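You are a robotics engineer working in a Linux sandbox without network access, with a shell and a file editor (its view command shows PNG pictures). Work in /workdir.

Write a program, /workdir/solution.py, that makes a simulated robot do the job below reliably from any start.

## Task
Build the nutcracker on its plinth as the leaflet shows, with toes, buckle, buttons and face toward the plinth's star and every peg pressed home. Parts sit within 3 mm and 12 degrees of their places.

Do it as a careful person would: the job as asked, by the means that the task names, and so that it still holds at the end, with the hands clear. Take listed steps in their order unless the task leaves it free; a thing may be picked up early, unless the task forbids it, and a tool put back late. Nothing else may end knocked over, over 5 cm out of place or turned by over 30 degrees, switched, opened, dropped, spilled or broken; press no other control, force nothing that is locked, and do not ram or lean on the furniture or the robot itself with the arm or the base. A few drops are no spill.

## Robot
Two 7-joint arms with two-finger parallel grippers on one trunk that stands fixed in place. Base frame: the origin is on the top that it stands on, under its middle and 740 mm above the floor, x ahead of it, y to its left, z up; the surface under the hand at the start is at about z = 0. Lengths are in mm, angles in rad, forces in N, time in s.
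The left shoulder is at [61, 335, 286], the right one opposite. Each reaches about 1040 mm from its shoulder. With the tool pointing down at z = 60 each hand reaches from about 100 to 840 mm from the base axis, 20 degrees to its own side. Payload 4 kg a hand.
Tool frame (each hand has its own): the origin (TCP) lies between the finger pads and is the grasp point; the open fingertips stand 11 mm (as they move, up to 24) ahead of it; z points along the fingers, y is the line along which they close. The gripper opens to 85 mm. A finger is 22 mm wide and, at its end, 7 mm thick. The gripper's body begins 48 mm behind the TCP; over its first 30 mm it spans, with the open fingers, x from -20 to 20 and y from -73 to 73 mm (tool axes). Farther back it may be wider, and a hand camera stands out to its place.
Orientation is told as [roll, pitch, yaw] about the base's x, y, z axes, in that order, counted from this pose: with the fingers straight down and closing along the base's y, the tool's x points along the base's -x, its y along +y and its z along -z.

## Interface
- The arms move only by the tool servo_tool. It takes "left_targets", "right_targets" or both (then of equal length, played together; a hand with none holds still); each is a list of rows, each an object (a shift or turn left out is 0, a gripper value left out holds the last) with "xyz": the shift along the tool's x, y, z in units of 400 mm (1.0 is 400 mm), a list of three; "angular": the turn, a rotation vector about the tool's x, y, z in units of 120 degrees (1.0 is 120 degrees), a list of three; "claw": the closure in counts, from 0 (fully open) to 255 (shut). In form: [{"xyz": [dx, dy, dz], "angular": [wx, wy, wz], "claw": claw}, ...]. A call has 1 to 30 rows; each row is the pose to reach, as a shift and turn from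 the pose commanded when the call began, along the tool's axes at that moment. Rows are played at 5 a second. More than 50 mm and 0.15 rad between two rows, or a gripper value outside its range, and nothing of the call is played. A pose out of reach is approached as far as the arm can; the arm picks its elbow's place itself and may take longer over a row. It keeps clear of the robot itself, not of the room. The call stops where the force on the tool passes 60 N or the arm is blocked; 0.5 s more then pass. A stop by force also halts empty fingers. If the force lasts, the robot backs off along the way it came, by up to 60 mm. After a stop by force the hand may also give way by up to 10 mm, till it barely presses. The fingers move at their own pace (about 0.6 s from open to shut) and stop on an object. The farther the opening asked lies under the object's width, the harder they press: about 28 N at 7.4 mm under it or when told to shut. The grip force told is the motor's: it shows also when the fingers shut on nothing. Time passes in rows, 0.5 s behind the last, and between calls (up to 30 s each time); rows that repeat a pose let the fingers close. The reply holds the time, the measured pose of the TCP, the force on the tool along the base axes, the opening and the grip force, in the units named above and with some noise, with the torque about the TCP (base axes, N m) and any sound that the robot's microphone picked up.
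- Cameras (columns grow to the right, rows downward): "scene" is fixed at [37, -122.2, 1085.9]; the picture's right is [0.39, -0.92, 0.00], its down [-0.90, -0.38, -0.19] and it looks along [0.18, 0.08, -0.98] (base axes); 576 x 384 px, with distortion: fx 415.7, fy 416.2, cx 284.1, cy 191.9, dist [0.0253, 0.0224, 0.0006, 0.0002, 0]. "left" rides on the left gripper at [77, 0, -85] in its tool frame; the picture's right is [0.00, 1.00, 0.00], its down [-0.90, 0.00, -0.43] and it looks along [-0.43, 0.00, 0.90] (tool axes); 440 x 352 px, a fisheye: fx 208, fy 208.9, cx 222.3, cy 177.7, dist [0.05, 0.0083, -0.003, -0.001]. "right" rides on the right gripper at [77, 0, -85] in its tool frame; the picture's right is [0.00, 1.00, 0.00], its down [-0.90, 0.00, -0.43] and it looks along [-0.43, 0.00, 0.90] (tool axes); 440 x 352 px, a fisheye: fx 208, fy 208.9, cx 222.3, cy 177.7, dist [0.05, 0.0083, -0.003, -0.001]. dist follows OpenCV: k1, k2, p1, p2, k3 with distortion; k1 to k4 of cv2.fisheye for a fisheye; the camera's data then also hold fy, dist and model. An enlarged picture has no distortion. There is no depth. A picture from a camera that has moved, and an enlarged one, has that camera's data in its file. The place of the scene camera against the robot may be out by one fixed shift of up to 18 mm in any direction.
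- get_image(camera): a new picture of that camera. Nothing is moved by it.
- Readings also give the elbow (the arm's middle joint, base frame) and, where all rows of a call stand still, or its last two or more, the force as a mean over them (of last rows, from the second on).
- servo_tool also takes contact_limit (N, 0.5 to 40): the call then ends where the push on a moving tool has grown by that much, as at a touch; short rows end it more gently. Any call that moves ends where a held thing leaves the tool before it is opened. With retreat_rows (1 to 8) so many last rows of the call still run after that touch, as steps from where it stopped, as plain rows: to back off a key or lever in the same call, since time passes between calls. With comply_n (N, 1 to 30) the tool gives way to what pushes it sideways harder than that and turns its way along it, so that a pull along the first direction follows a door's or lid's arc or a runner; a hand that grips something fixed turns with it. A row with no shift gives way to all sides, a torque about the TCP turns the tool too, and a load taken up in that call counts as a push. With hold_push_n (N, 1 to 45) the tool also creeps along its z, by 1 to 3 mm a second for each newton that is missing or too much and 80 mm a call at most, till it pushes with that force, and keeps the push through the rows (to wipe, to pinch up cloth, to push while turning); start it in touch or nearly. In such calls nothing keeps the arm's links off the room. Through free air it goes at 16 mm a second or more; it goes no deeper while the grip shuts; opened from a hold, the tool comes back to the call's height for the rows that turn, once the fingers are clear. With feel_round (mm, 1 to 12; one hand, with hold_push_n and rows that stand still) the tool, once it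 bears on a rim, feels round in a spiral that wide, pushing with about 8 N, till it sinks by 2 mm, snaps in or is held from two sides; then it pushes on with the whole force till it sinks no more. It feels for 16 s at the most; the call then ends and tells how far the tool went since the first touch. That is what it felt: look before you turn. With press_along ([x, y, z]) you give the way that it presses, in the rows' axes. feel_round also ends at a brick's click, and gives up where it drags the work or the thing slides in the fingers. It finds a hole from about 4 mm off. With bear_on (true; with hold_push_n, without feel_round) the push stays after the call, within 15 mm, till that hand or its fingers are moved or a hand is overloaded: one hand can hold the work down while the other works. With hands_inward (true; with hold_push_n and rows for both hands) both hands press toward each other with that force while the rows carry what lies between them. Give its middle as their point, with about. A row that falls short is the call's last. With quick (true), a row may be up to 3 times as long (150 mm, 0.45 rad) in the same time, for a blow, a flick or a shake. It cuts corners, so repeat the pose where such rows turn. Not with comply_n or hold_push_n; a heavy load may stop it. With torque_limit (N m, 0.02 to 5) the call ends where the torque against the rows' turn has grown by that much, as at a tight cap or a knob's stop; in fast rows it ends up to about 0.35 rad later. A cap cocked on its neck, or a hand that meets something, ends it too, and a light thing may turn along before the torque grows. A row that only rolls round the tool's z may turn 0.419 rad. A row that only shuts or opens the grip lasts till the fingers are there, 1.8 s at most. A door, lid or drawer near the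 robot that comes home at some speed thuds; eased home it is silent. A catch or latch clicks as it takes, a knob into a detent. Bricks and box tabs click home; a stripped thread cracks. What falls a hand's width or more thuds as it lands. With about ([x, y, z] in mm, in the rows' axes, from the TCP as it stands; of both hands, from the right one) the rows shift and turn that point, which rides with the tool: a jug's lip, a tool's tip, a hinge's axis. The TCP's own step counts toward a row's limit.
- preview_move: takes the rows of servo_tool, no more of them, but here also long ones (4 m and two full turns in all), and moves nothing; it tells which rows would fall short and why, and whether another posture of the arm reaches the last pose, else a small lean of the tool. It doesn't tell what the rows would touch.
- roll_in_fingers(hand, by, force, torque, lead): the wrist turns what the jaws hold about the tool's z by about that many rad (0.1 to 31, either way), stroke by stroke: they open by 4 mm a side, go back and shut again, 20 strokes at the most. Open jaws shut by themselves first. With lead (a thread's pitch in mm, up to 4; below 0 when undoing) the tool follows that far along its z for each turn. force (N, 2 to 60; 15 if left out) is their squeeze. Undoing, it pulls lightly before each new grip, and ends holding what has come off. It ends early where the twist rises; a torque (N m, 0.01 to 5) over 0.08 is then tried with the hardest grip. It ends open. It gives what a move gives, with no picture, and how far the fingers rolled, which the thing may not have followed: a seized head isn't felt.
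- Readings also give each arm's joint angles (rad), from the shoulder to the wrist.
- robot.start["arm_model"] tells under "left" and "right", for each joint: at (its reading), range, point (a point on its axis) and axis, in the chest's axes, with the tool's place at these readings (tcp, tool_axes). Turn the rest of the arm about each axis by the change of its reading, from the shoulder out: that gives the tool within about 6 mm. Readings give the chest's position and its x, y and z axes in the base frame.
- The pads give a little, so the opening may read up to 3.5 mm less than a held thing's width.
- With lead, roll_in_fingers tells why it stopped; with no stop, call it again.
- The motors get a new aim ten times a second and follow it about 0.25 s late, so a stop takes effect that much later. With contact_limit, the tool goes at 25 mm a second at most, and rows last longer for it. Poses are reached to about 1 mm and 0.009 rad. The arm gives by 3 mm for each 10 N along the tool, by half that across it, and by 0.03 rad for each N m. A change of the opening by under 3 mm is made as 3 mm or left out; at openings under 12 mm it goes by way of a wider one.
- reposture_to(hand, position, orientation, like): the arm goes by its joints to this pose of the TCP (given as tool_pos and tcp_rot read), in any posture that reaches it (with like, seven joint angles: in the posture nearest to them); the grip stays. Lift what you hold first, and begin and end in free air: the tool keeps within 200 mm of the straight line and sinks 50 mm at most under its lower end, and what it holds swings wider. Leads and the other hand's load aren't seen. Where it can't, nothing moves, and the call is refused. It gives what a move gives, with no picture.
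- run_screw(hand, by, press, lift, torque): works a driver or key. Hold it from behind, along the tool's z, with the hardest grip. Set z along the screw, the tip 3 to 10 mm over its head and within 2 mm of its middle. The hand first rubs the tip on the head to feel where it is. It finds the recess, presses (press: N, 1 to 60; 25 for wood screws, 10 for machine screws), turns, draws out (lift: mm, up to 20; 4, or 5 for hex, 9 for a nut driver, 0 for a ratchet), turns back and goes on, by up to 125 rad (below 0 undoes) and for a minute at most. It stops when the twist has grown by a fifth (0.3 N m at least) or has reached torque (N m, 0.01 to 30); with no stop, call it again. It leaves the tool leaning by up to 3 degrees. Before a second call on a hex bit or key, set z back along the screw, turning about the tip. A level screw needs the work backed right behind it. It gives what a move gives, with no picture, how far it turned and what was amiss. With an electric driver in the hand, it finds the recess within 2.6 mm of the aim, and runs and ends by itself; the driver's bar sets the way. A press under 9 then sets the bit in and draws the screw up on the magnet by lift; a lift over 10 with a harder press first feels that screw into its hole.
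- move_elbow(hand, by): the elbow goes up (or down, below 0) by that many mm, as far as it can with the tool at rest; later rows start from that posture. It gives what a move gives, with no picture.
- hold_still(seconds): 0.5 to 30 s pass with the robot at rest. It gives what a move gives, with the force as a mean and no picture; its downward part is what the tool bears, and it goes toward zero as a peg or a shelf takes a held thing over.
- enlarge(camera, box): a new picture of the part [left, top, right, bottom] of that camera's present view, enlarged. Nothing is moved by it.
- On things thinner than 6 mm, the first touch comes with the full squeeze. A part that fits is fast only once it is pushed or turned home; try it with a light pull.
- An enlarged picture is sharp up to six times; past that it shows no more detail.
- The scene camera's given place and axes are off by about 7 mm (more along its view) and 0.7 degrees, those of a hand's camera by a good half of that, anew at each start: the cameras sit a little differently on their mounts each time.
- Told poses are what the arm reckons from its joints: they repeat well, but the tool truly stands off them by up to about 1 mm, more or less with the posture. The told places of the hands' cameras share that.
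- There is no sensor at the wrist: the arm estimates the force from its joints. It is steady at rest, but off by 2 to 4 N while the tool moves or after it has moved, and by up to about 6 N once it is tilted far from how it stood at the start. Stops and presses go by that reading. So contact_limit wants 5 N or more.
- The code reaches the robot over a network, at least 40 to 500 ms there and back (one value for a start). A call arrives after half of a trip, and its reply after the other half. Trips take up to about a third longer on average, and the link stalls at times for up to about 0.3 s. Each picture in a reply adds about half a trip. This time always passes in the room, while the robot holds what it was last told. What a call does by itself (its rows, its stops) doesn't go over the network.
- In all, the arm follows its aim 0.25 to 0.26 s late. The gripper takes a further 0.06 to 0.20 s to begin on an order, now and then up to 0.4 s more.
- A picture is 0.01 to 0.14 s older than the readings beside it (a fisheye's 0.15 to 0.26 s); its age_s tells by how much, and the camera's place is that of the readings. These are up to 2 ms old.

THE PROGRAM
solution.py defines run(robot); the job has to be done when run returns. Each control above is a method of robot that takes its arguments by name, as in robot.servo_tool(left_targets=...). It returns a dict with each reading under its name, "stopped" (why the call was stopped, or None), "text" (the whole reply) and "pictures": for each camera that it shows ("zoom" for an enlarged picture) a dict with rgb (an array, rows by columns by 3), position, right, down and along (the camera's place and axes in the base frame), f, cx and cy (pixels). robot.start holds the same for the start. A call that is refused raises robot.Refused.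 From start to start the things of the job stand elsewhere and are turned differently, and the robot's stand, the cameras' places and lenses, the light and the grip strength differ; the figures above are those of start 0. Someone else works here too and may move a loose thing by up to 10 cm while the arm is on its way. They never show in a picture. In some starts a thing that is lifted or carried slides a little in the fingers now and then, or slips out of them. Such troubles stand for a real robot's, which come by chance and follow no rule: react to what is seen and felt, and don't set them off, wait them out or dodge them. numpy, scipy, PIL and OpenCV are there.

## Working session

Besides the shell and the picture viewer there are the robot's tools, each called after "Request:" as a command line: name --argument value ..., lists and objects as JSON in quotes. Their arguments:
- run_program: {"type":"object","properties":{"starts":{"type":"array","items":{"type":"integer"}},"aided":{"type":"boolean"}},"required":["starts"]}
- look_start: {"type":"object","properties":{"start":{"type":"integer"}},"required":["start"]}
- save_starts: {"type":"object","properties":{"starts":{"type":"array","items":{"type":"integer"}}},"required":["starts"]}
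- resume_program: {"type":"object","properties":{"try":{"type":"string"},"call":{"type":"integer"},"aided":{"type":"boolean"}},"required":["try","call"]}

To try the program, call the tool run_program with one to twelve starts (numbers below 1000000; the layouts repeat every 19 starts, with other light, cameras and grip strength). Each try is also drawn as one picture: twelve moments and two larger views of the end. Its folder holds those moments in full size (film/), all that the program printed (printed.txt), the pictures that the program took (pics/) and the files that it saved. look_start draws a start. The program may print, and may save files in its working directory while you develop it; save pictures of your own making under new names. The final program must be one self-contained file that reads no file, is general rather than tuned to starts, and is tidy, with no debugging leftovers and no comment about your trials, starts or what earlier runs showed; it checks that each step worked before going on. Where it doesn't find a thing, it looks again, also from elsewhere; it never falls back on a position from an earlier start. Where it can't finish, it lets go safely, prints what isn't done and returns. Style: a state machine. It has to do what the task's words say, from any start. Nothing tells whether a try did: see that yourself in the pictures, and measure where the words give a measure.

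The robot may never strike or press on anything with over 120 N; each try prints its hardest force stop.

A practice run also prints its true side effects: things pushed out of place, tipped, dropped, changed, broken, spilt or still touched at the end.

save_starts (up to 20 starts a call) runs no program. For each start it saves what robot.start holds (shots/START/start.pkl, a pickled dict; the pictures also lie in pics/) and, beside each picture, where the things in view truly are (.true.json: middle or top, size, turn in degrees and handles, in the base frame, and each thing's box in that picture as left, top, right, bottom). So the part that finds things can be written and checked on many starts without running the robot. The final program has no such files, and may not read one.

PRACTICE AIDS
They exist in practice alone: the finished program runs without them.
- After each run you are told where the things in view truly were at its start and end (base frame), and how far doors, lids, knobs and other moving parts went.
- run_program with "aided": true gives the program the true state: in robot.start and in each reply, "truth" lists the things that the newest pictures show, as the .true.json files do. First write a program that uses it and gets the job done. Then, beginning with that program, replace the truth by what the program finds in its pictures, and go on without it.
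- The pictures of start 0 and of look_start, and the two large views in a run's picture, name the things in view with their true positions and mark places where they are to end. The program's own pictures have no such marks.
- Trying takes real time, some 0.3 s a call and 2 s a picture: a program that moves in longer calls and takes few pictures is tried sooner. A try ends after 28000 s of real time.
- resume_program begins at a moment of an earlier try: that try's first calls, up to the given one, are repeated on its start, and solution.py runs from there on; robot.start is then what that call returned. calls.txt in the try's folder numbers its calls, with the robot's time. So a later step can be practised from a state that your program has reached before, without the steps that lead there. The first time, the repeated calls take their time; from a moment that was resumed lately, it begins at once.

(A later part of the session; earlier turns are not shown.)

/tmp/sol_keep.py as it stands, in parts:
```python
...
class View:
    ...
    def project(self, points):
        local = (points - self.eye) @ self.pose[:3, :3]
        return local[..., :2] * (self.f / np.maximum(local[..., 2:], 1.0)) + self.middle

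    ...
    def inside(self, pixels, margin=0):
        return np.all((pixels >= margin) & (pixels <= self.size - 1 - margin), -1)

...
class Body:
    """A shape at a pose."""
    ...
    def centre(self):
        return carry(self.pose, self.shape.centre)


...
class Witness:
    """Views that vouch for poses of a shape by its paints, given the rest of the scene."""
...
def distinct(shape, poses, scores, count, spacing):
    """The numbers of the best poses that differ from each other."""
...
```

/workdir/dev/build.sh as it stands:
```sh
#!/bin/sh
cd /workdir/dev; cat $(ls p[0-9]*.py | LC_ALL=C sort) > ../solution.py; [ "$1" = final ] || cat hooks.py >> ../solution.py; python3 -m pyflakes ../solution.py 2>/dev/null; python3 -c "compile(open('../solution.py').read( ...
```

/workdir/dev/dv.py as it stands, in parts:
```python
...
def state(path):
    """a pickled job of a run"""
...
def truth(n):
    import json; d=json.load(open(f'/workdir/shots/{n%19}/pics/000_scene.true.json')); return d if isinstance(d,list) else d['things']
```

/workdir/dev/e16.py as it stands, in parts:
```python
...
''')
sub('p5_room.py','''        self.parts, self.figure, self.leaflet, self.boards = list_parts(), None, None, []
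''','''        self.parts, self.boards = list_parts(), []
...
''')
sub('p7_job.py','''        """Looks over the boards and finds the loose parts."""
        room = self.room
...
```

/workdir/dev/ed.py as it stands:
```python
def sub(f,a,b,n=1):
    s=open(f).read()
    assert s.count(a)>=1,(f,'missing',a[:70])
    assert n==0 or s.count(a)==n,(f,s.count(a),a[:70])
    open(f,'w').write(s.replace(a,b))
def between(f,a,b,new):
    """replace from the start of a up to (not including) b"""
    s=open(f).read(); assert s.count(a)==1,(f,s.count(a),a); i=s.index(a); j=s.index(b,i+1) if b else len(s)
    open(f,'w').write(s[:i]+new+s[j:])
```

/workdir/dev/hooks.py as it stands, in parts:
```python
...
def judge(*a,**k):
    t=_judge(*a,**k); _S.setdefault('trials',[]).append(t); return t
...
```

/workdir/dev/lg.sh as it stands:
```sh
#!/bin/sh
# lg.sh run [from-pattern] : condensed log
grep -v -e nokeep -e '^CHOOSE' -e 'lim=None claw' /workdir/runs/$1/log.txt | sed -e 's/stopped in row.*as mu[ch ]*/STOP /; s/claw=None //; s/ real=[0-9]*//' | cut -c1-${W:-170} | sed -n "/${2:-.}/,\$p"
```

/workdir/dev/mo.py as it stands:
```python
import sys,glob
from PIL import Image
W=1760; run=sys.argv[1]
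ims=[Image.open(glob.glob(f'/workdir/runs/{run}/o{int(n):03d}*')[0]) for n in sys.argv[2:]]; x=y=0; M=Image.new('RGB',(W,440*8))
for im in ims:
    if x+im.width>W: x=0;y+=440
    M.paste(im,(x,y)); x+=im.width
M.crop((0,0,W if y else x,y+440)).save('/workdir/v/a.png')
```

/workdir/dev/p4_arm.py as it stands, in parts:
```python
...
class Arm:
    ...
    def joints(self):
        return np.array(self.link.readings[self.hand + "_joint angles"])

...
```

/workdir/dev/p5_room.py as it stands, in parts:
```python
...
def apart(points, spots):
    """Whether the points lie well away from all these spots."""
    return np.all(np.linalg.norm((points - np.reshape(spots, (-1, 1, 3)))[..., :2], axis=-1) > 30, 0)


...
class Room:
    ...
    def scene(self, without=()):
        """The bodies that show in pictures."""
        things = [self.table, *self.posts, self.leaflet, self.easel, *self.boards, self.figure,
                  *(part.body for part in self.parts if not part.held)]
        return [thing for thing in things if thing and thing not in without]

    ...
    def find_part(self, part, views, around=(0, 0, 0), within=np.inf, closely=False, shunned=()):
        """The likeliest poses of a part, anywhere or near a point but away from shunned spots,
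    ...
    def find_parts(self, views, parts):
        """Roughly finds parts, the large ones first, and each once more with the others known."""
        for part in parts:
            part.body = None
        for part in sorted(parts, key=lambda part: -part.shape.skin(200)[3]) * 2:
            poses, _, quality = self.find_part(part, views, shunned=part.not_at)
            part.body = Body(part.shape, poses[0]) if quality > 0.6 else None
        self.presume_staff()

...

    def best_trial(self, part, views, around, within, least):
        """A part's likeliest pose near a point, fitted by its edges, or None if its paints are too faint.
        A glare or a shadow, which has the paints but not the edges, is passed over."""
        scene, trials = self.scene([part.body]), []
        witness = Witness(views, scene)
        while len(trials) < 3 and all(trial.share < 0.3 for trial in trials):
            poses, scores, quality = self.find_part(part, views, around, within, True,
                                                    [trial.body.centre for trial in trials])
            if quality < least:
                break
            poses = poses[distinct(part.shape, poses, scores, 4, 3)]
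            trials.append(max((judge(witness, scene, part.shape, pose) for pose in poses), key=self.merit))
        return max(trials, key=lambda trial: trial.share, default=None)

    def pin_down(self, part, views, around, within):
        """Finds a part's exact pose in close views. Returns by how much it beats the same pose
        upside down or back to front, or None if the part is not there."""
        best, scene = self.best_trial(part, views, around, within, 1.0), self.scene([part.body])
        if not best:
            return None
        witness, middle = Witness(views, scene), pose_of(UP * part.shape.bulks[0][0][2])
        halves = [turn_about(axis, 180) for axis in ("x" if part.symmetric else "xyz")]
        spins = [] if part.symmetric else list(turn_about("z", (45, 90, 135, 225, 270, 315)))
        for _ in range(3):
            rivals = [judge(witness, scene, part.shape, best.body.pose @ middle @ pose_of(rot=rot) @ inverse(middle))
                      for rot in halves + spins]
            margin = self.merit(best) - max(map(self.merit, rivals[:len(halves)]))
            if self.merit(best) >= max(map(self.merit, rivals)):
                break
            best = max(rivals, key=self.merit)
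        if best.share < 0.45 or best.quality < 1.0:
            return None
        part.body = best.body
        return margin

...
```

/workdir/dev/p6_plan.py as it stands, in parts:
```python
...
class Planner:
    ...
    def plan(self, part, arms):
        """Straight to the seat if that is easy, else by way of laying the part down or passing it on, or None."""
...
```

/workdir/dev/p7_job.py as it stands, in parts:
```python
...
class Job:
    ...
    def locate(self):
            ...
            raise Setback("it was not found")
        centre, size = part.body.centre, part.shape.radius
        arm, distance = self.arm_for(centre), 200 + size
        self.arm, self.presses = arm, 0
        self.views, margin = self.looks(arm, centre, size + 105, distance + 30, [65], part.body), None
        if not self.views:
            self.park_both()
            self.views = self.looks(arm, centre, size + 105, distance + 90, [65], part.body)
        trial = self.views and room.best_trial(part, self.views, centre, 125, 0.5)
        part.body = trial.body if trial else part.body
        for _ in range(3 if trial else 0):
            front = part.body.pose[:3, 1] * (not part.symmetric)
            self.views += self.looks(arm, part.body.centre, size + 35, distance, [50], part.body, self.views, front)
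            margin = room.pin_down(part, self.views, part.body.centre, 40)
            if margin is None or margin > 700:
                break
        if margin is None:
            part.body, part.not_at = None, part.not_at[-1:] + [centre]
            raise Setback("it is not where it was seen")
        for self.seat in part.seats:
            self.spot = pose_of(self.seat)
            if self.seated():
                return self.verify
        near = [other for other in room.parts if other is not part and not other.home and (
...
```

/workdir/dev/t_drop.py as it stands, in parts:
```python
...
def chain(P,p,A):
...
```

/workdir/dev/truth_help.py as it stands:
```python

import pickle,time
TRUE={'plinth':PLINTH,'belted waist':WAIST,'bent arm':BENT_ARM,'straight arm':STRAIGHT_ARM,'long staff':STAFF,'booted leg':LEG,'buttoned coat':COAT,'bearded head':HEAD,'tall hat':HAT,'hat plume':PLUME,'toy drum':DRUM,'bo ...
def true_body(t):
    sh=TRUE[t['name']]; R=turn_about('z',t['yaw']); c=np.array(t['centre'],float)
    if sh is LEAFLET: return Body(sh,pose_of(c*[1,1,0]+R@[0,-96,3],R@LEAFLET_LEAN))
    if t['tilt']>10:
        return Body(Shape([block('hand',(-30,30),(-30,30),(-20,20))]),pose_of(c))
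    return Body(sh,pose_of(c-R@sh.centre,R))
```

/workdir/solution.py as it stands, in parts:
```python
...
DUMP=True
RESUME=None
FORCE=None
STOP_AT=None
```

View /workdir/v/a.png

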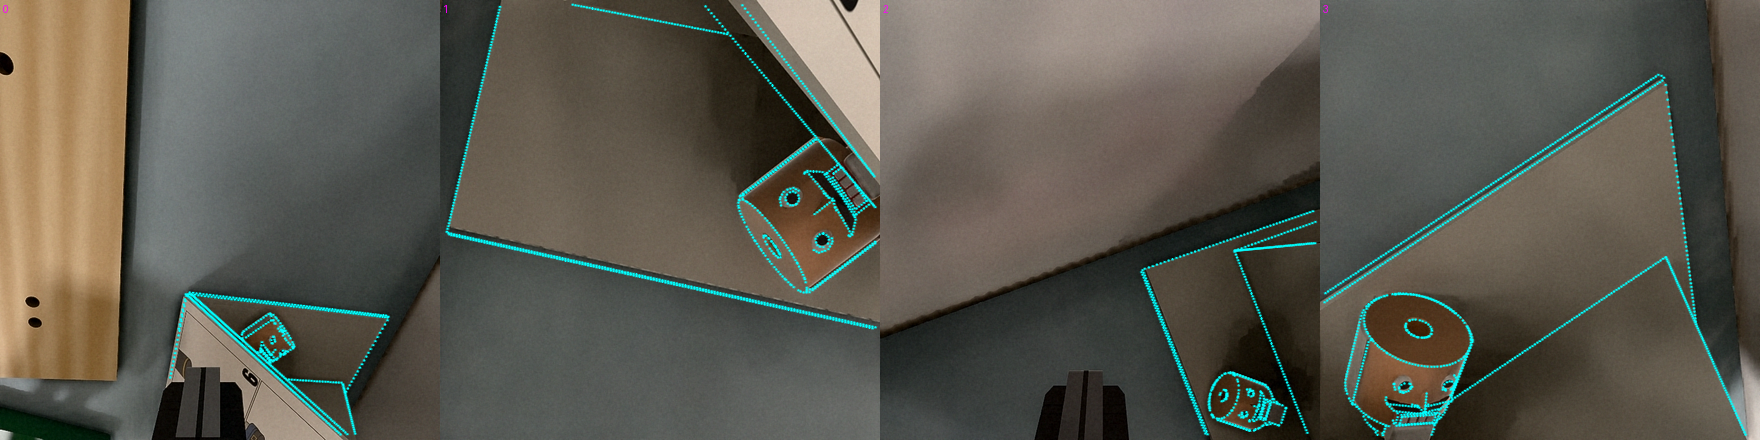

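```bash
cd /workdir/runs; grep -h "pin o[0-9]* None" 02[2-9]_*/log.txt 03*/log.txt | grep -o "best\[[0-9]*\] .*" | sort -k2 | awk '{printf "%s ",$2}'; echo; grep -h "pin o[0-9]* [0-9]" 02[2-9]_*/log.txt 03*/log.txt | grep -o "best\[[0-9]*\] .*" | awk '{print $2}' | sort | head -30 | tr '\n' ' '; echo;  grep -h "pin o[0-9]* [0-9]" 02[2-9]_*/log.txt 03*/log.txt | grep -o "best\[[0-9]*\] .*" | awk '{print $2}' | sort -t/ -k2 | head -20 | tr '\n' ' '
cd ../dev; cat > t_stock2.py <<'E'
exec(open('dv.py').read())
for r in sys.argv[1:]:
    n=int(r.split('start')[1]); job=state(os.path.relpath(sorted(glob.glob(f'/workdir/runs/{r}/stock*.pkl'),key=os.path.getmtime)[0],'/workdir/runs')); t=time.time()
    R=job.room; R.find_parts(job.views,R.parts); t1=time.time(); T=truth(n); out=[]
    for p in R.parts:
        if not p.body: out.append(f'{p.name} NONE'); continue
        e=min(np.linalg.norm(p.body.centre-t['centre']) for t in T if TRUE[t['name']] is p.shape)
        sc=R.scene([p.body]); V=[v for v in job.views if v.inside(v.project(p.body.centre))]; j=judge(Witness(V,sc),sc,p.shape,p.body.pose)
        out.append(f"{p.name[:3]}{'!%d'%e if e>6 else ''} {j.share:.2f}/{j.quality:.1f}")
    print(r[-2:],' '.join(out),f'{t1-t:.0f}+{time.time()-t1:.0f}s',flush=True)
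E
(python3 t_stock2.py 033_start64 033_start70 033_start61 > /tmp/a.txt &  python3 t_stock2.py 023_start51 033_start71 033_start65 > /tmp/b.txt; wait); cat /tmp/a.txt /tmp/b.txt
```

```text
0.06/2.4 0.08/2.3 0.17/1.8 0.19/1.1 0.28/2.3 0.87/0.8 
0.48/2.3 0.52/2.1 0.52/2.3 0.54/2.1 0.54/2.2 0.54/2.4 0.55/2.3 0.56/2.4 0.57/2.2 0.57/2.4 0.58/2.0 0.58/2.2 0.58/2.3 0.59/2.1 0.59/2.2 0.59/2.6 0.59/2.6 0.60/2.3 0.60/2.4 0.60/2.5 0.60/2.8 0.61/2.1 0.61/2.1 0.61/2.3 0.61/2.4 0.61/2.5 0.61/2.5 0.61/2.6 0.61/2.7 0.62/1.9 
0.67/1.1 0.86/1.4 0.87/1.4 0.72/1.6 0.72/1.6 0.87/1.6 0.88/1.6 0.70/1.7 0.72/1.7 0.72/1.7 0.74/1.7 0.75/1.7 0.75/1.7 0.76/1.7 0.84/1.7 0.85/1.7 0.85/1.7 0.86/1.7 0.86/1.7 0.87/1.7 64 fir 0.61/2.3 sec 0.63/1.5 dru!698 0.40/1.1 wai 0.64/2.7 coa 0.70/2.6 str 0.69/2.1 ben 0.75/2.3 hea!693 0.32/0.6 hat 0.75/2.2 plu 0.65/1.7 sta 0.88/1.5 13+2s
70 fir 0.68/2.4 sec 0.63/1.4 dru!884 0.34/0.8 wai 0.62/2.4 coa 0.78/2.5 str 0.72/2.1 ben 0.79/2.2 hea!891 0.33/0.6 hat 0.65/1.9 plu 0.72/2.2 sta 0.87/1.7 12+2s
61 fir!6 0.64/2.3 sec 0.65/2.3 dru 0.69/2.3 wai 0.62/2.7 coa 0.70/2.0 str 0.73/2.2 ben 0.76/2.3 hea 0.64/2.3 hat 0.75/2.3 plu!69 0.11/1.5 sta 0.69/1.5 19+2s
51 fir 0.64/2.5 sec 0.60/1.4 dru!885 0.34/0.7 wai 0.58/2.3 coa 0.75/2.6 str 0.69/2.2 ben 0.79/2.3 hea!889 0.30/0.8 hat 0.65/2.0 plu 0.68/2.1 sta 0.86/1.7 14+2s
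71 fir!10 0.61/2.3 sec 0.64/1.5 dru 0.79/2.3 wai 0.69/2.6 coa 0.77/2.6 str 0.70/2.2 ben 0.75/2.4 hea 0.69/2.5 hat 0.73/2.2 plu 0.61/2.2 sta 0.76/1.2 15+2s
65 fir 0.68/2.6 sec 0.64/1.6 dru 0.75/2.3 wai 0.65/2.6 coa 0.77/2.6 str 0.67/2.0 ben 0.72/2.2 hea 0.72/2.3 hat 0.66/2.4 plu 0.61/2.1 sta 0.77/1.0 13+2s
```

```bash
cd /workdir/dev; cat > e17.py <<'E'
from ed import *
sub('p5_room.py','''            poses, _, quality = self.find_part(part, views, shunned=part.not_at)
            part.body = Body(part.shape, poses[0]) if quality > 0.6 else None
''','''            trial = self.best_trial(part, views)
            part.body = trial and trial.body
''')
between('p5_room.py','    def best_trial(','    def pin_down(','''    def best_trial(self, part, views, around=(0, 0, 0), within=np.inf):
        """A part's likeliest pose, anywhere or near a point, fitted by its edges, or None if its paints are too faint.
        A glare, a shadow or another part, which has the paints but not the edges, is passed over."""
        scene, trials, closely = self.scene([part.body]), [], np.isfinite(within)
        witness = Witness(views, scene)
        while len(trials) < 3 and all(trial.share < (0.3 if closely else 0.5) for trial in trials):
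            poses, scores, quality = self.find_part(part, views, around, within, closely,
                                                    [trial.body.centre for trial in trials])
            if quality < 0.55:
                break
            poses = poses[distinct(part.shape, poses, scores, 4 if closely else 2, 3)]
            trials.append(max((judge(witness, scene, part.shape, pose) for pose in poses), key=self.merit))
        return max(trials, default=None, key=lambda trial: trial.share + min(trial.quality, 2) / 10
                   + 0.1 * apart(trial.body.centre[None], part.not_at)[0])

''')
sub('p5_room.py','self.best_trial(part, views, around, within, 1.0)','self.best_trial(part, views, around, within)')
sub('p5_room.py','if best.share < 0.45 or best.quality < 1.0:','if best.share < 0.4 or best.share + best.quality / 3 < 0.85:')
sub('p7_job.py','room.best_trial(part, self.views, centre, 125, 0.5)','room.best_trial(part, self.views, centre, 125)')
E
python3 e17.py; cat p2b_fit.py; cat > t_stock.py <<'E'
exec(open('dv.py').read())
for r in sys.argv[1:]:
    n=int(r.split('start')[1]); job=state(os.path.relpath(sorted(glob.glob(f'/workdir/runs/{r}/stock*.pkl'),key=os.path.getmtime)[0],'/workdir/runs')); t=time.time()
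    R=job.room; R.find_parts(job.views,R.parts); T=truth(n); out=[]
    for p in R.parts:
        if not p.body: out.append(f'{p.name} NONE'); continue
        e=min(np.linalg.norm(p.body.centre-t['centre']) for t in T if TRUE[t['name']] is p.shape)
        out.append(f"{p.name+'!' if e>6 else ''}{e:.0f}")
    print(r[-2:],' '.join(out),f'{time.time()-t:.0f}s',flush=True)
E
(python3 t_stock.py 033_start64 033_start70 033_start61 > /tmp/a.txt &  python3 t_stock.py 023_start51 033_start71 033_start65 > /tmp/b.txt; wait); cat /tmp/a.txt /tmp/b.txt
```

```text
def find_edges(view, pixels, normals, paints, reach):
    """Along each edge point's normal, the three offsets that look most like its edge, and how much."""
    steps = np.arange(-reach - 2, reach + 3.0)
    line = pixels[:, None] + normals[:, None] * steps[:, None]
    along = (normals[:, ::-1] * [1, -1])[:, None]
    before, middle, after = (sample(view.smooth, line + along * k) for k in (-1.5, 0, 1.5))
    colour = (before + middle + after) / 3
    across = np.linalg.norm(colour[:, 2:] - colour[:, :-2], axis=2) / 2
    lengthwise = np.linalg.norm(after - before, axis=2)[:, 1:-1] / 3
    level = np.linalg.norm(colour[:, 1:-1], axis=2) + 40
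    trust = across ** 2 / (across ** 2 + (0.025 * level) ** 2) * (across > 1.5 * lengthwise)
    known = paints < PAINT["hand"]
    change = 0
    for side, sign in enumerate((-1, 1)):
        here, there = (view.chance_at(line[:, 1:-1] + way * 3.5 * normals[:, None],
                                      np.minimum(paints[:, side, None], PAINT["hand"])) for way in (sign, -sign))
        change = change + (here - there) * (known[:, side] / np.maximum(known.sum(1), 1))[:, None]
    trust *= np.clip(0.25 + 1.3 * change, 0.02, 1)
    left, mid, right = across[:, :-2], across[:, 1:-1], across[:, 2:]
    weight = ((mid > left) & (mid >= right)) * trust[:, 1:-1]
    offset = steps[2:-2] + np.clip(0.5 * (left - right) / np.minimum(left - 2 * mid + right, -1e-9), -0.5, 0.5)
    best = np.argsort(-weight, 1)[:, :3]
    return np.take_along_axis(offset, best, 1), np.take_along_axis(weight, best, 1)


def fit(views, bodies, slack, fixed=(), reaches=(4, 2, 1, 0.6), view_slack=(0.3, 0.08), mount_slack=None):
    """Moves the bodies till their edges lie on those in the views.

    slack gives for each body how far it may be off (six values, mm and degrees, base axes). Each
    camera may be off by view_slack times its doubt, and all together, as on their mount, by mount_slack.
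    Returns, for each body, the share of its edges found and its covariance, then the mount's twist."""
    in_radians = np.array([1, 1, 1] + [np.pi / 180] * 3)
    cameras = [np.repeat(view_slack, 3) * view.doubt for view in views] + [np.repeat(mount_slack or (1e-4, 1e-4), 3)]
    spread = (np.array([*slack, *cameras]) * in_radians).ravel()
    total, mount = np.zeros(len(spread)), slice(-6, None)
    for reach in reaches:
        batches = []
        for (v, view), (b, body) in itertools.product(enumerate(views), enumerate(bodies)):
            others = [o for o in bodies if o is not body] + list(fixed)
            points, normals, paints, length = visible_edges(view, body, others, max(1.0, body.shape.radius / 45))
            if len(points):
                scale = view.f / np.linalg.norm(body.centre - view.eye)
                pixels = view.project(carry(body.pose, points))
                offsets, weights = find_edges(view, pixels, normals, paints, int(np.ceil(reach * scale)) + 1)
                batches.append((v, b, points, normals, np.sum(pixels * normals, 1)[:, None] + offsets, weights, scale))
        for sharpness in (0.7, 0.5, 0.35, 0.35):
            hessian, pull = np.diag(spread ** -2.0), -total / spread ** 2
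            found = np.zeros((len(bodies), len(views), 2))
            for v, b, points, normals, goals, weights, scale in batches:
                view, body = views[v], bodies[b]
                world = carry(body.pose, points)
                local = (world - view.eye) @ view.pose[:3, :3]
                flat = local[:, :2] / local[:, 2:]
                misses = goals - np.sum((flat * view.f + view.middle) * normals, 1)[:, None]
                width = max(reach * sharpness * scale, 0.7)
                belief = weights * np.exp(-0.5 * (misses / width) ** 2)
                weight = belief.sum(1) / (belief.sum(1) + 0.15) * np.minimum(weights.max(1) * 1.5, 1)
                miss = np.sum(belief * misses, 1) / (belief.sum(1) + 1e-12)
                slope = np.c_[normals, -np.sum(normals * flat, 1)] * (view.f / local[:, 2:])
                outward = slope @ view.pose[:3, :3].T
                of_camera = -np.c_[slope, np.cross(local, slope)]
                jacobian = np.c_[outward, np.cross(world - body.centre, outward), of_camera, of_camera]
                index = np.r_[6 * b:6 * b + 6, 6 * (len(bodies) + v):6 * (len(bodies) + v) + 6, -6:0]
                weighted = jacobian.T * (weight / (2.0 * width) ** 2)
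                hessian[np.ix_(index, index)] += weighted @ jacobian
                pull[index] += weighted @ miss
                found[b, v] = np.minimum(belief.max(1) * 2.5, 1).sum(), len(points)
            change = np.linalg.solve(hessian, pull)
            total += change
            twists = change.reshape(-1, 6)
            for body, twist in zip(bodies, twists):
                body.pose = nudged(body.pose, twist, body.centre)
            for view, twist in zip(views, twists[len(bodies):-1] + twists[-1]):
                view.pose = view.pose @ pose_of(twist[:3], turn(twist[3:]))
    return found, np.linalg.inv(hessian), total[mount]
64 1 1 1 1 1 1 1 2 1 1 1 26s
70 1 0 1 0 1 1 1 1 1 1 1 26s
61 1 1 2 0 1 1 1 2 2 1 1 34s
51 3 1 3 1 1 1 1 0 1 1 0 27s
71 first leg!11 1 1 1 1 1 1 1 2 1 1 26s
65 1 1 2 1 1 1 1 1 2 1 1 25s
```

```bash
cd /workdir/dev; ./build.sh; sed -i "s#^RESUME=None#RESUME='/workdir/runs/033_start71/state627_choose.pkl'#; s#^STOP_AT=None#STOP_AT='choose'#" ../solution.py; sed -n 625,629p ../runs/033_start71/calls.txt | cut -c1-120
```

```text
2655 ../solution.py
625 1330.9 s servo_tool
626 1333.8 s servo_tool
627 1335.0 s servo_tool
628 1337.0 s reposture_to
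629 1338.4 s hold_still
```

Request:
resume_program --try "033_start71" --call 627

```text
start 71: the program ran to its end; ended at 1667 s after 145 calls; force stops 0; side effects: none; picture: runs/034_start71/film.png
truly, at the start (base frame, mm): plinth middle [398.0, 4.0, 12.0], turned -22.0 degrees; belted waist middle [343.0, 179.0, 28.0], turned -38.0 degrees; bent arm middle [427.0, -248.0, 54.0], turned -92.0 degrees; straight arm middle [438.0, -316.0, 49.0], turned -92.0 degrees; long staff middle [435.0, -422.0, 96.0], turned -92.0 degrees; booted leg middle [228.0, 192.0, 10.0], turned -156.0 degrees; booted leg middle [309.0, 285.0, 46.0], turned -90.0 degrees; buttoned coat middle [425.0, 181.0, 34.0], turned -90.0 degrees; bearded head middle [551.0, 248.0, 17.0], turned 110.0 degrees; tall hat middle [250.0, -184.0, 20.0], turned 169.0 degrees; hat plume middle [252.0, -399.0, 8.0], turned -47.0 degrees; toy drum middle [222.0, -340.0, 15.0], turned -94.0 degrees; head board middle [378.0, -325.0, 37.0], turned -92.0 degrees; body board middle [375.0, 250.0, 8.0], turned -90.0 degrees; nutcracker leaflet middle [622.0, -13.0, 133.0], turned -92.0 degrees
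truly, at the end (base frame, mm): plinth middle [399.0, 3.0, 12.0], turned -22.0 degrees; belted waist middle [404.0, 15.0, 99.0], turned -23.0 degrees; bent arm middle [369.0, 15.0, 141.0], turned -23.0 degrees; straight arm middle [433.0, 2.0, 136.0], turned -23.0 degrees; long staff middle [435.0, -422.0, 96.0], turned -92.0 degrees; booted leg middle [413.0, 5.0, 55.0], turned -22.0 degrees; booted leg middle [389.0, 14.0, 55.0], turned -23.0 degrees; buttoned coat middle [404.0, 15.0, 131.0], turned -23.0 degrees; bearded head middle [404.0, 15.0, 175.0], turned -22.0 degrees; tall hat middle [250.0, -184.0, 20.0], turned 169.0 degrees; hat plume middle [252.0, -399.0, 8.0], turned -47.0 degrees; toy drum middle [431.0, -34.0, 32.0], turned 173.0 degrees; nutcracker leaflet middle [622.0, -13.0, 133.0], turned -92.0 degrees; head board middle [378.0, -325.0, 37.0], turned -92.0 degrees; body board middle [375.0, 250.0, 8.0], turned -90.0 degrees
head: it is not where it was seen
```

```bash
cd /workdir/dev; W=190 ./lg.sh 034_start71 | head -50; ls ../runs/034_start71/o0* | head -8; python3 mo.py 034_start71 1 2 3
```

```text
LOCATE head #627 t=1335
   pin o001 None [610.  170.4  22.5] tilt 41 first 0.15/0.6 best[11] 0.25/1.1
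RECOVER head #635 t=1351 it is not where it was seen
SURVEY head #635 t=1351
TAKE_STOCK head #665 t=1415
   [ -50.  765. -665.  615.] figure [399.8   4.4  -0.2] [array([ 378.1, -324.4,   36.2]), array([375.2, 250. ,   6.8])]
   head [600.3 167.2  22.3] tilt 90; hat [ 249.5 -183.4   20.1] tilt 91; plume [ 251.2 -399.1    7.4] tilt 89; staff [ 435.4 -420.7   94.6] tilt 0
LOCATE head #691 t=1474
   pin o006 5025.0 [601.  165.2  20.9] tilt 90 first 0.49/1.3 best[0] 0.49/1.3
PICK head #698 t=1500
   plan l c=6.4 g=2.7 w=36+13.0 as=0 at=[ -3.9 -20.2  39.6] lean 35/60 (0, 12, 160)
   follow o007 first 0.66/2.0 best[0] 0.66/2.0 moved [1.  2.3]
INSPECT head #713 t=1548
   follow o008 first 0.74/2.1 moved [0.7 0.9]
CARRY head #715 t=1549
   plan l c=1.7 g=0.0 w=36+None as=0 at=[ -3.8 -19.8  40.1] lean -1/59 (0, 12, 160)
   REFUSED reposture_to was refused: it found no way there; nothing moved [0.39, 0.12, 0.16, 1.14, 1.73, -0.28, 0.22] [0.64, 0.24, 0.14, 1.08, 1.39, 0.18, 0.38] [692.0, 20.0, 839.0]
ALIGN head #737 t=1624
   gauge o009 off [-0.1  1.5 37.6] 1.0 fig [-1.  -1.7 -0.6] first 0.54/-0.1 best[2] 0.55/-0.1 moved [0.2 0.4]
   gauge o010 off [ 0.1  0.3 22.2] 0.3 fig [-0.4  0.1  0.1] first 0.54/-0.1 best[1] 0.54/-0.1 moved [0.4 0.3]
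INSERT head #746 t=1636
    #748 l lim=7 w=33.6 F=[ 1.5  0.7 -2.5] off=[0.  0.8 5.6] STOP 
    push #748 5.7/-1 5.7/2 5.7/5 5.5/6 5.2/9 4.9/11 4.4/14 4.4/15 4.0/17 3.8/18 0.3/13snap -0.2/15 -0.4/18 -0.8/18 -2.2/18 -3.3/19 side [ 0.7 -0. ] F [ 0.9  0.2 18.7]
VERIFY head #768 t=1664
   gauge o011 off [-0.1 -0.   0.2] 1.0 fig [-0.3 -0.2 -0.2] first 0.54/0.7 best[1] 0.56/0.7 moved [3.6 1.8]
END t 1665.4 real 1561 calls 771 cpu 26 rss 279 /workdir/runs/034_start71 2 True
../runs/034_start71/o001_pin_head.jpg
../runs/034_start71/o002_survey.jpg
../runs/034_start71/o003_survey.jpg
../runs/034_start71/o004_survey.jpg
../runs/034_start71/o005_survey.jpg
../runs/034_start71/o006_pin_head.jpg
../runs/034_start71/o007_follow_head.jpg
../runs/034_start71/o008_follow_head.jpg
```

View /workdir/v/a.png

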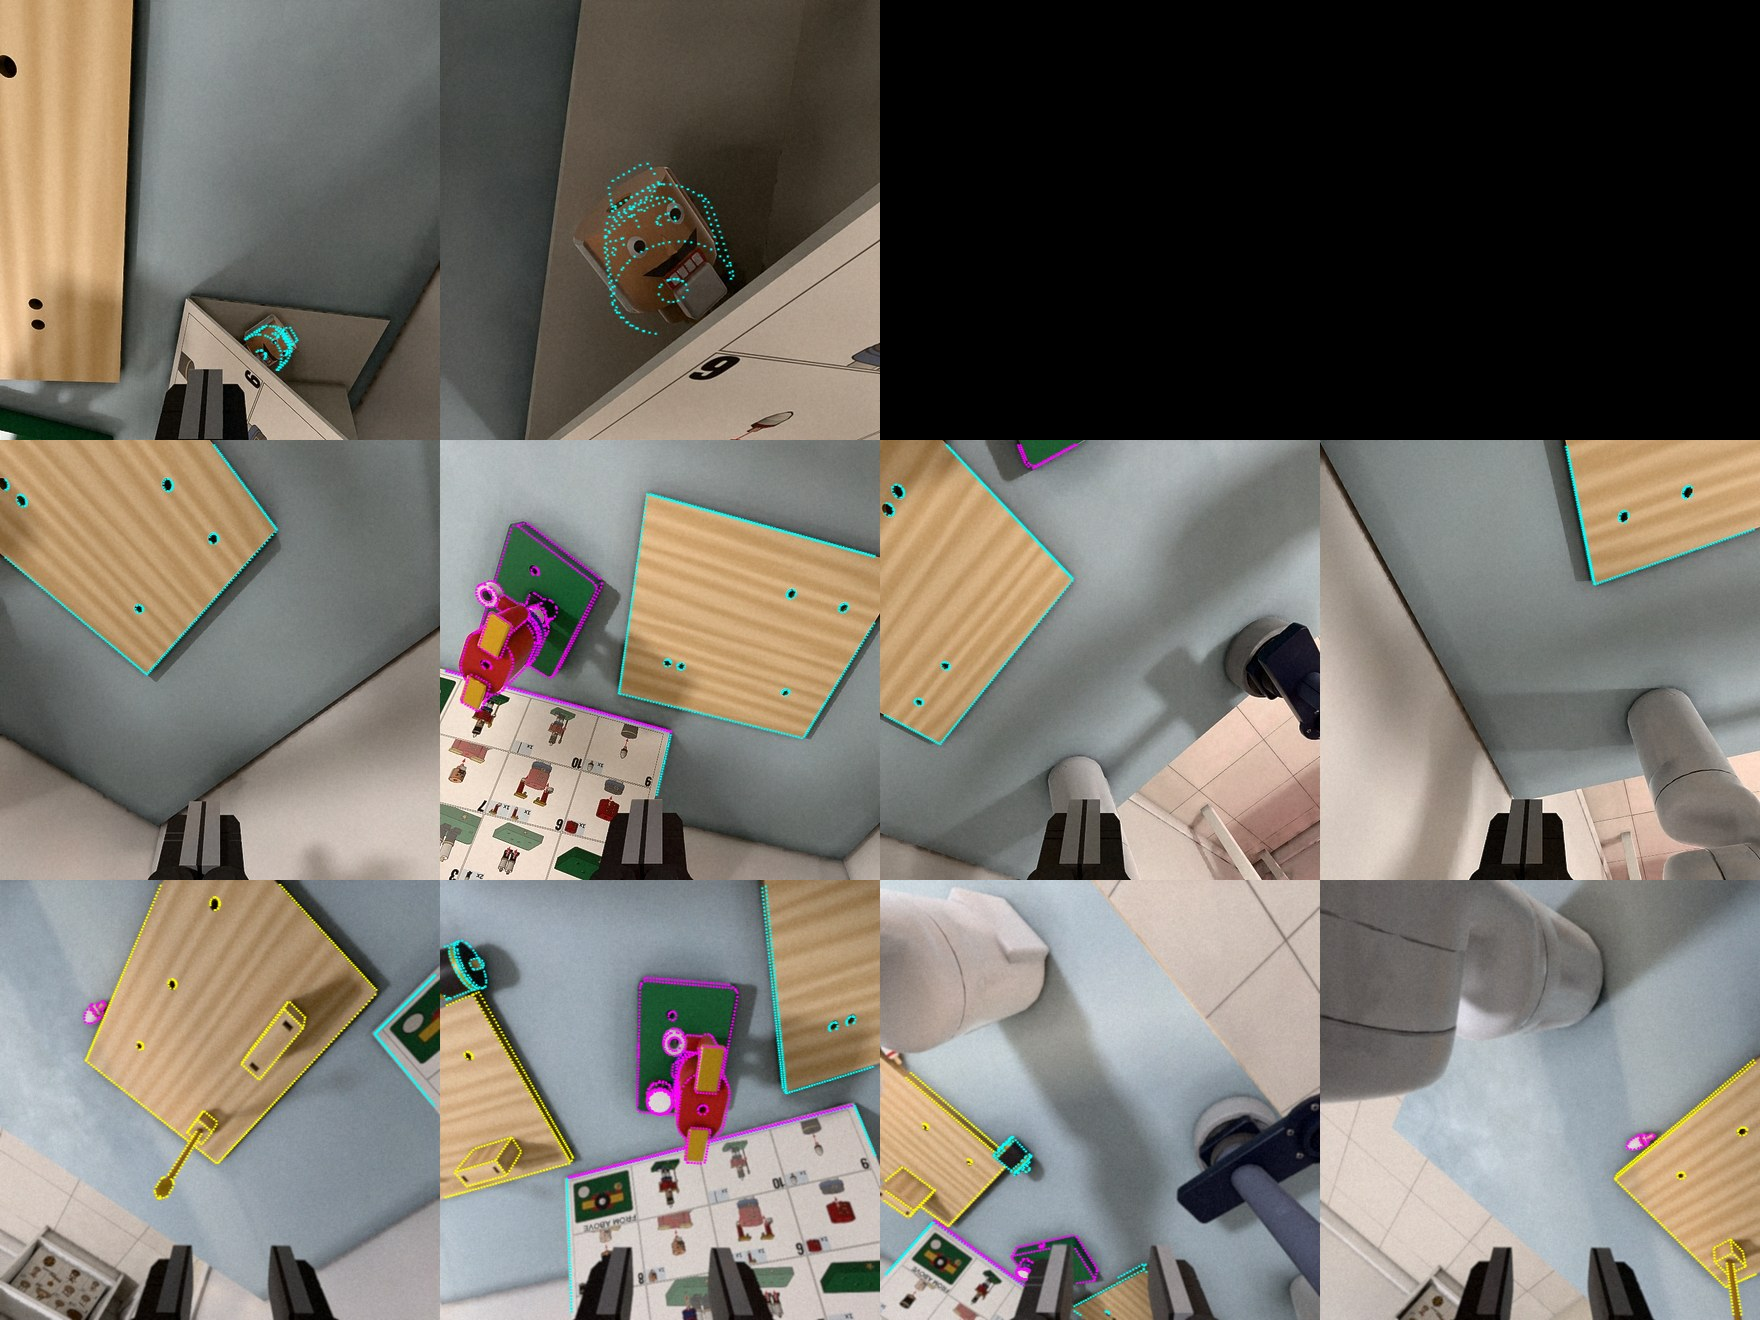

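```bash
cd /workdir/dev; python3 - <<'E'
from ed import *
sub('p7_job.py','            if margin is None or margin > 700:\n','            if margin and margin > 700:\n')
E
cat t_high.py; sed -n 105,189p p3_robot.py
```

```text
from dv import *
out=[]
for run in sys.argv[1:]:
  for f in sorted(glob.glob(f'../runs/{run}/state*_carry.pkl'),key=lambda f:int(f.split('state')[1].split('_')[0])):
    job=state(f[8:]); arm=job.arm; plan=job.planner.plan(job.part,job.arms)
    if not plan: continue
    around=job.room.obstacles()+arm.other.bodies(arm.other.parked[1])
    try: nodes=arm.route(around,plan.place.joints[1])
    except NoWay: print(f,'noway'); continue
    J=np.concatenate([np.linspace(a,b,int(np.abs(b-a).max()*20)+2) for a,b in zip(nodes,nodes[1:])]); P=arm.chain.forward(J)[0][:,:3,3]
    L=np.linalg.norm(np.diff(P,axis=0),axis=1).sum(); out.append((P[:,2].max(),P[:,2].mean(),L,P[:,0].min(),len(J)/20))
    if P[:,2].max()>450 or P[:,0].min()<60: print(f[8:],job.part.name,arm.hand,'ends',P[[0,-1]].round().tolist(),'max z %.0f mean %.0f len %.0f minx %.0f span %.1f'%out[-1],len(nodes),(nodes[-1]-nodes[0]).round(1),flush=True)
print(len(out),np.mean(out,0),np.percentile(out,90,axis=0))
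    shoulder, elbow, wrist = (points[:, None, k] for k in (1, 3, 5))
    return np.concatenate([shoulder + (elbow - shoulder) * np.linspace(0.4, 1, 5)[:, None],
                           elbow + (wrist - elbow) * np.linspace(0.2, 0.8, 4)[:, None]], 1)


class Chain:
    """The seven joints of one arm: rolls and bends by turns."""

    def __init__(self, model, chest):
        self.reference = np.array(model["at"])
        self.low, self.high = np.transpose(model["range"])
        self.points, self.axes = np.add(model["point"], chest), unit(model["axis"])
        self.tool = pose_of(np.add(model["tcp"], chest), turn(rotvec_of(np.transpose(model["tool_axes"]))))
        self.stretched, points, axes = self.forward(np.zeros(7))
        self.signs = np.round(axes[:, 1] + axes[:, 2])
        self.shoulder = np.append(points[0, :2], points[1, 2])
        self.lengths = np.diff([points[1, 2], points[3, 2], points[5, 2], self.stretched[2, 3]])

    def forward(self, joints):
        """The tool's pose, and a point on each joint's axis and its direction."""
        rot, shift, points, axes = np.eye(3), np.zeros(joints.shape[:-1] + (3,)), [], []
        for point, axis, angle in zip(self.points, self.axes, np.moveaxis(joints - self.reference, -1, 0)):
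            points.append(rot @ point + shift)
            axes.append(rot @ axis + 0 * shift)
            cross, angle = np.cross(np.eye(3), axis), angle[..., None, None]
            rot = rot @ (np.eye(3) + np.sin(angle) * cross + (1 - np.cos(angle)) * (cross @ cross))
            shift = points[-1] - rot @ point
        return pose_of(shift, rot) @ self.tool, np.stack(points, -2), np.stack(axes, -2)

    def refine(self, poses, joints, rounds=6):
        """Postures near these that reach the poses, and whether they do."""
        for _ in range(rounds):
            tool, points, axes = self.forward(joints)
            miss = np.concatenate([(poses[..., :3, 3] - tool[..., :3, 3]) / 300,
                                   rotvec_of(poses[..., :3, :3] @ np.swapaxes(tool[..., :3, :3], -1, -2))], -1)
            slopes = np.concatenate([np.cross(axes, tool[..., None, :3, 3] - points) / 300, axes], -1)
            normal = np.swapaxes(slopes, -1, -2) @ slopes + 1e-3 * np.eye(6)
            step = (slopes @ np.linalg.solve(normal, miss[..., None]))[..., 0]
            joints = joints + step / np.maximum(1, 2 * np.abs(step).max(-1, keepdims=True))
        return joints, (np.linalg.norm(miss, axis=-1) < 4e-3) & (self.leeway(joints).min(-1) > 0.05)

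    def leeway(self, joints):
        return np.minimum(joints - self.low, self.high - joints)

    def sketch(self, poses, swivels):
        """Rough postures for each pose: for each swivel of the elbow, the wrist bent either way."""
        upper, fore, hand = self.lengths
        poses = poses[:, None]
        span = poses[..., :3, 3] - hand * poses[..., :3, 2] - self.shoulder
        far, way = np.linalg.norm(span, axis=-1, keepdims=True), unit(span)
        out = np.clip((far ** 2 + upper ** 2 - fore ** 2) / (2 * far * upper), -1, 1)
        aside = unit(np.cross(UP, way))
        swivels = np.radians(swivels)[:, None]
        arm = way * out + (np.cross(way, aside) * np.cos(swivels) + aside * np.sin(swivels)) * np.sqrt(1 - out ** 2)
        forearm = unit(span - upper * arm)
        facing = np.where(np.sum(arm[..., :2] * forearm[..., :2], -1) * arm[..., 2]
                          >= np.sum(arm[..., :2] ** 2, -1) * forearm[..., 2], 1, -1)
        angles = [np.arctan2(facing * arm[..., 1], facing * arm[..., 0]), facing * np.arccos(arm[..., 2])]
        rot = turn_about("z", np.degrees(angles[0])) @ turn_about("y", np.degrees(angles[1]))
        local = np.einsum("...ij,...i->...j", rot, forearm)
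        angles += [np.arctan2(local[..., 1], local[..., 0]), np.arccos(np.clip(local[..., 2], -1, 1))]
        rot = rot @ turn_about("z", np.degrees(angles[2])) @ turn_about("y", np.degrees(angles[3]))
        rest = np.swapaxes(rot, -1, -2) @ poses[..., :3, :3] @ self.stretched[:3, :3].T
        return self.signs * np.concatenate([np.stack(angles + [
            np.arctan2(bend * rest[..., 1, 2], bend * rest[..., 0, 2]), bend * np.arccos(np.clip(rest[..., 2, 2], -1, 1)),
            np.arctan2(bend * rest[..., 2, 1], -bend * rest[..., 2, 0])], -1) for bend in (1, -1)], 1)

    def strain(self, joints):
        """How awkward postures are: near a joint's end, or with a straight wrist or elbow."""
        return (np.sum(np.maximum(0.45 - self.leeway(joints), 0) ** 2, -1) * 12
                + np.sum(np.maximum(0.6 - np.abs(joints[..., [3, 5]]), 0) ** 2, -1) * 14)

    def reach_costs(self, poses):
        """About how awkward it is to reach each pose."""
        joints = self.sketch(poses, (0, 40, -40))
        return np.where(self.leeway(joints).min(-1) > 0, self.strain(joints), 15).min(1)

    def limb_gaps(self, bodies, joints):
        """The least gap of the upper arm and forearm to the bodies and to the arm's own hand."""
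        tool, points, _ = self.forward(joints)
        shoulder, elbow = points[:, 1:2], points[:, 3:4]
        hand = hand_balls(85)[hand_balls(85)[:, 3] > 13]
        away, way = carry(tool, hand[:, :3]) - shoulder, unit(elbow - shoulder)
        away -= way * np.clip(np.sum(away * way, -1, keepdims=True), 0, self.lengths[0])
        return np.minimum(clearance(bodies, limbs_at(points), 58), (np.linalg.norm(away, axis=-1) - hand[:, 3] - 55).min(1))
```

```bash
cd /workdir/dev; (python3 t_high.py 033_start60 033_start62 033_start64 033_start66 > /tmp/a.txt 2>&1 &  python3 t_high.py 033_start61 033_start63 033_start67 033_start70 034_start71 > /tmp/b.txt 2>&1; wait); cut -c1-230 /tmp/a.txt /tmp/b.txt
```

```text
033_start60/state699_carry.pkl staff right ends [[445.0, -405.0, 291.0], [423.0, -31.0, 368.0]] max z 489 mean 417 len 588 minx 423 span 2.1 3 [ 0.9  0.2 -0.  -0.5  0.   0.3 -1.8]
033_start64/state126_carry.pkl first leg left ends [[456.0, 411.0, 138.0], [358.0, -80.0, 168.0]] max z 760 mean 418 len 1646 minx 358 span 4.4 4 [-0.5  0.2 -1.4 -0.1  2.6 -2.1  2.2]
52 [245.35 204.24 421.6  285.26   2.2 ] [366.33 320.   624.11 410.13   3.1 ]
033_start61/state636_carry.pkl head left ends [[393.0, 288.0, 133.0], [386.0, 45.0, 235.0]] max z 946 mean 635 len 1901 minx 386 span 3.4 4 [ 0.8 -0.3 -0.  -0.3 -2.9  3.1 -0.4]
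033_start63/state255_carry.pkl drum right ends [[37.0, -508.0, 146.0], [381.0, -70.0, 137.0]] max z 302 mean 232 len 887 minx -11 span 3.8 4 [ 2.5  0.1 -0.1 -0.3 -0.5 -0.1 -0.4]
033_start63/state720_carry.pkl plume right ends [[193.0, -416.0, 134.0], [355.0, -185.0, 130.0]] max z 694 mean 422 len 1728 minx 193 span 5.7 4 [-0.2  0.2  0.1 -0.5  5.3 -0.2 -0.5]
033_start70/state96_carry.pkl first leg left ends [[231.0, 92.0, 135.0], [333.0, -94.0, 168.0]] max z 453 mean 281 len 1306 minx 214 span 3.3 4 [ 0.1  0.4 -0.5 -0.3 -2.1 -2.9  0.3]
034_start71/state715_carry.pkl head left ends [[612.0, 356.0, 143.0], [394.0, -1.0, 237.0]] max z 878 mean 590 len 1746 minx 394 span 3.9 5 [ 1.8 -0.   0.4  0.2 -2.1  3.1  1.2]
53 [275.41 219.96 468.34 296.29   2.11] [366.57 324.63 703.69 393.49   3.38]
```

```bash
cd /workdir/dev; cat > t_rng.py <<'E'
from dv import *
for f in ('033_start64/state126_carry.pkl','033_start61/state636_carry.pkl','033_start63/state720_carry.pkl','033_start70/state96_carry.pkl','034_start71/state715_carry.pkl'):
    job=state(f); arm=job.arm; plan=job.planner.plan(job.part,job.arms)
    print(arm.joints,plan.place.joints[1],round(plan.cost,1))
print(arm.chain.low,arm.chain.high)
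E
python3 t_rng.py; grep -n "postures(\|ways_to(" p*.py | cut -c1-140
```

```text
[ 0.8   0.7   1.41  2.16 -1.    0.83 -2.44] [ 0.31  0.88  0.    2.06  1.56 -1.3  -0.24] 2.4
[-0.38  0.88  0.03  1.67  2.56 -1.53 -0.34] [ 0.45  0.61  0.    1.39 -0.38  1.53 -0.71] 0.8
[ 0.15  0.51 -0.13  2.34 -2.65 -1.07  0.1 ] [-0.01  0.7   0.02  1.83  2.6  -1.29 -0.42] 9.9
[ 1.1   0.56 -0.04  1.87  0.21  1.21  0.21] [ 1.22  0.93 -0.54  1.61 -1.85 -1.65  0.55] 2.3
[-0.27  0.94  0.13  1.08  2.54 -1.52 -0.24] [1.52 0.9  0.55 1.29 0.47 1.58 0.99] 1.7
[-3.05 -2.2  -3.05  0.03 -3.05 -2.04 -3.05] [3.05 2.2  3.05 2.53 3.05 2.04 3.05]
p4_arm.py:154:    def postures(self, obstacles, inner, *outers):
p4_arm.py:334:                joints, strain = self.postures(obstacles, tools[some])
p6_plan.py:157:def ways_to(arm, obstacles, shape, poses, grasps, spare, leads=0.0, lenience=0.0):
p6_plan.py:164:    joints, costs = arm.postures(obstacles, inner, loaded, empty)
p6_plan.py:246:        return ways_to(arm, around, part.shape, poses, grasps, NARROW_SPARE, self.seats(part)[0].lead).cost
p6_plan.py:270:                taking = np.array([arm.postures(obstacles, tools)[1] for arm in arms]) + tightness(
p6_plan.py:289:            return ways_to(arm, around, part.shape, part.body.pose, grasps[chosen], spare)
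p6_plan.py:308:        place = ways_to(arm, around, part.shape, poses[k], grasps[g], NARROW_SPARE, leads[k], lenience)
p6_plan.py:358:            extras = (8 + onward[s] + taker.postures(obstacles, taken)[1] + leaning(taken)
p6_plan.py:368:        way = ways_to(taker, self.room.obstacles() + taker.other.bodies(), part.shape, part.body.pose, grasps,
p6_plan.py:422:        joints, costs = arm.postures(around, inner, outer)
```

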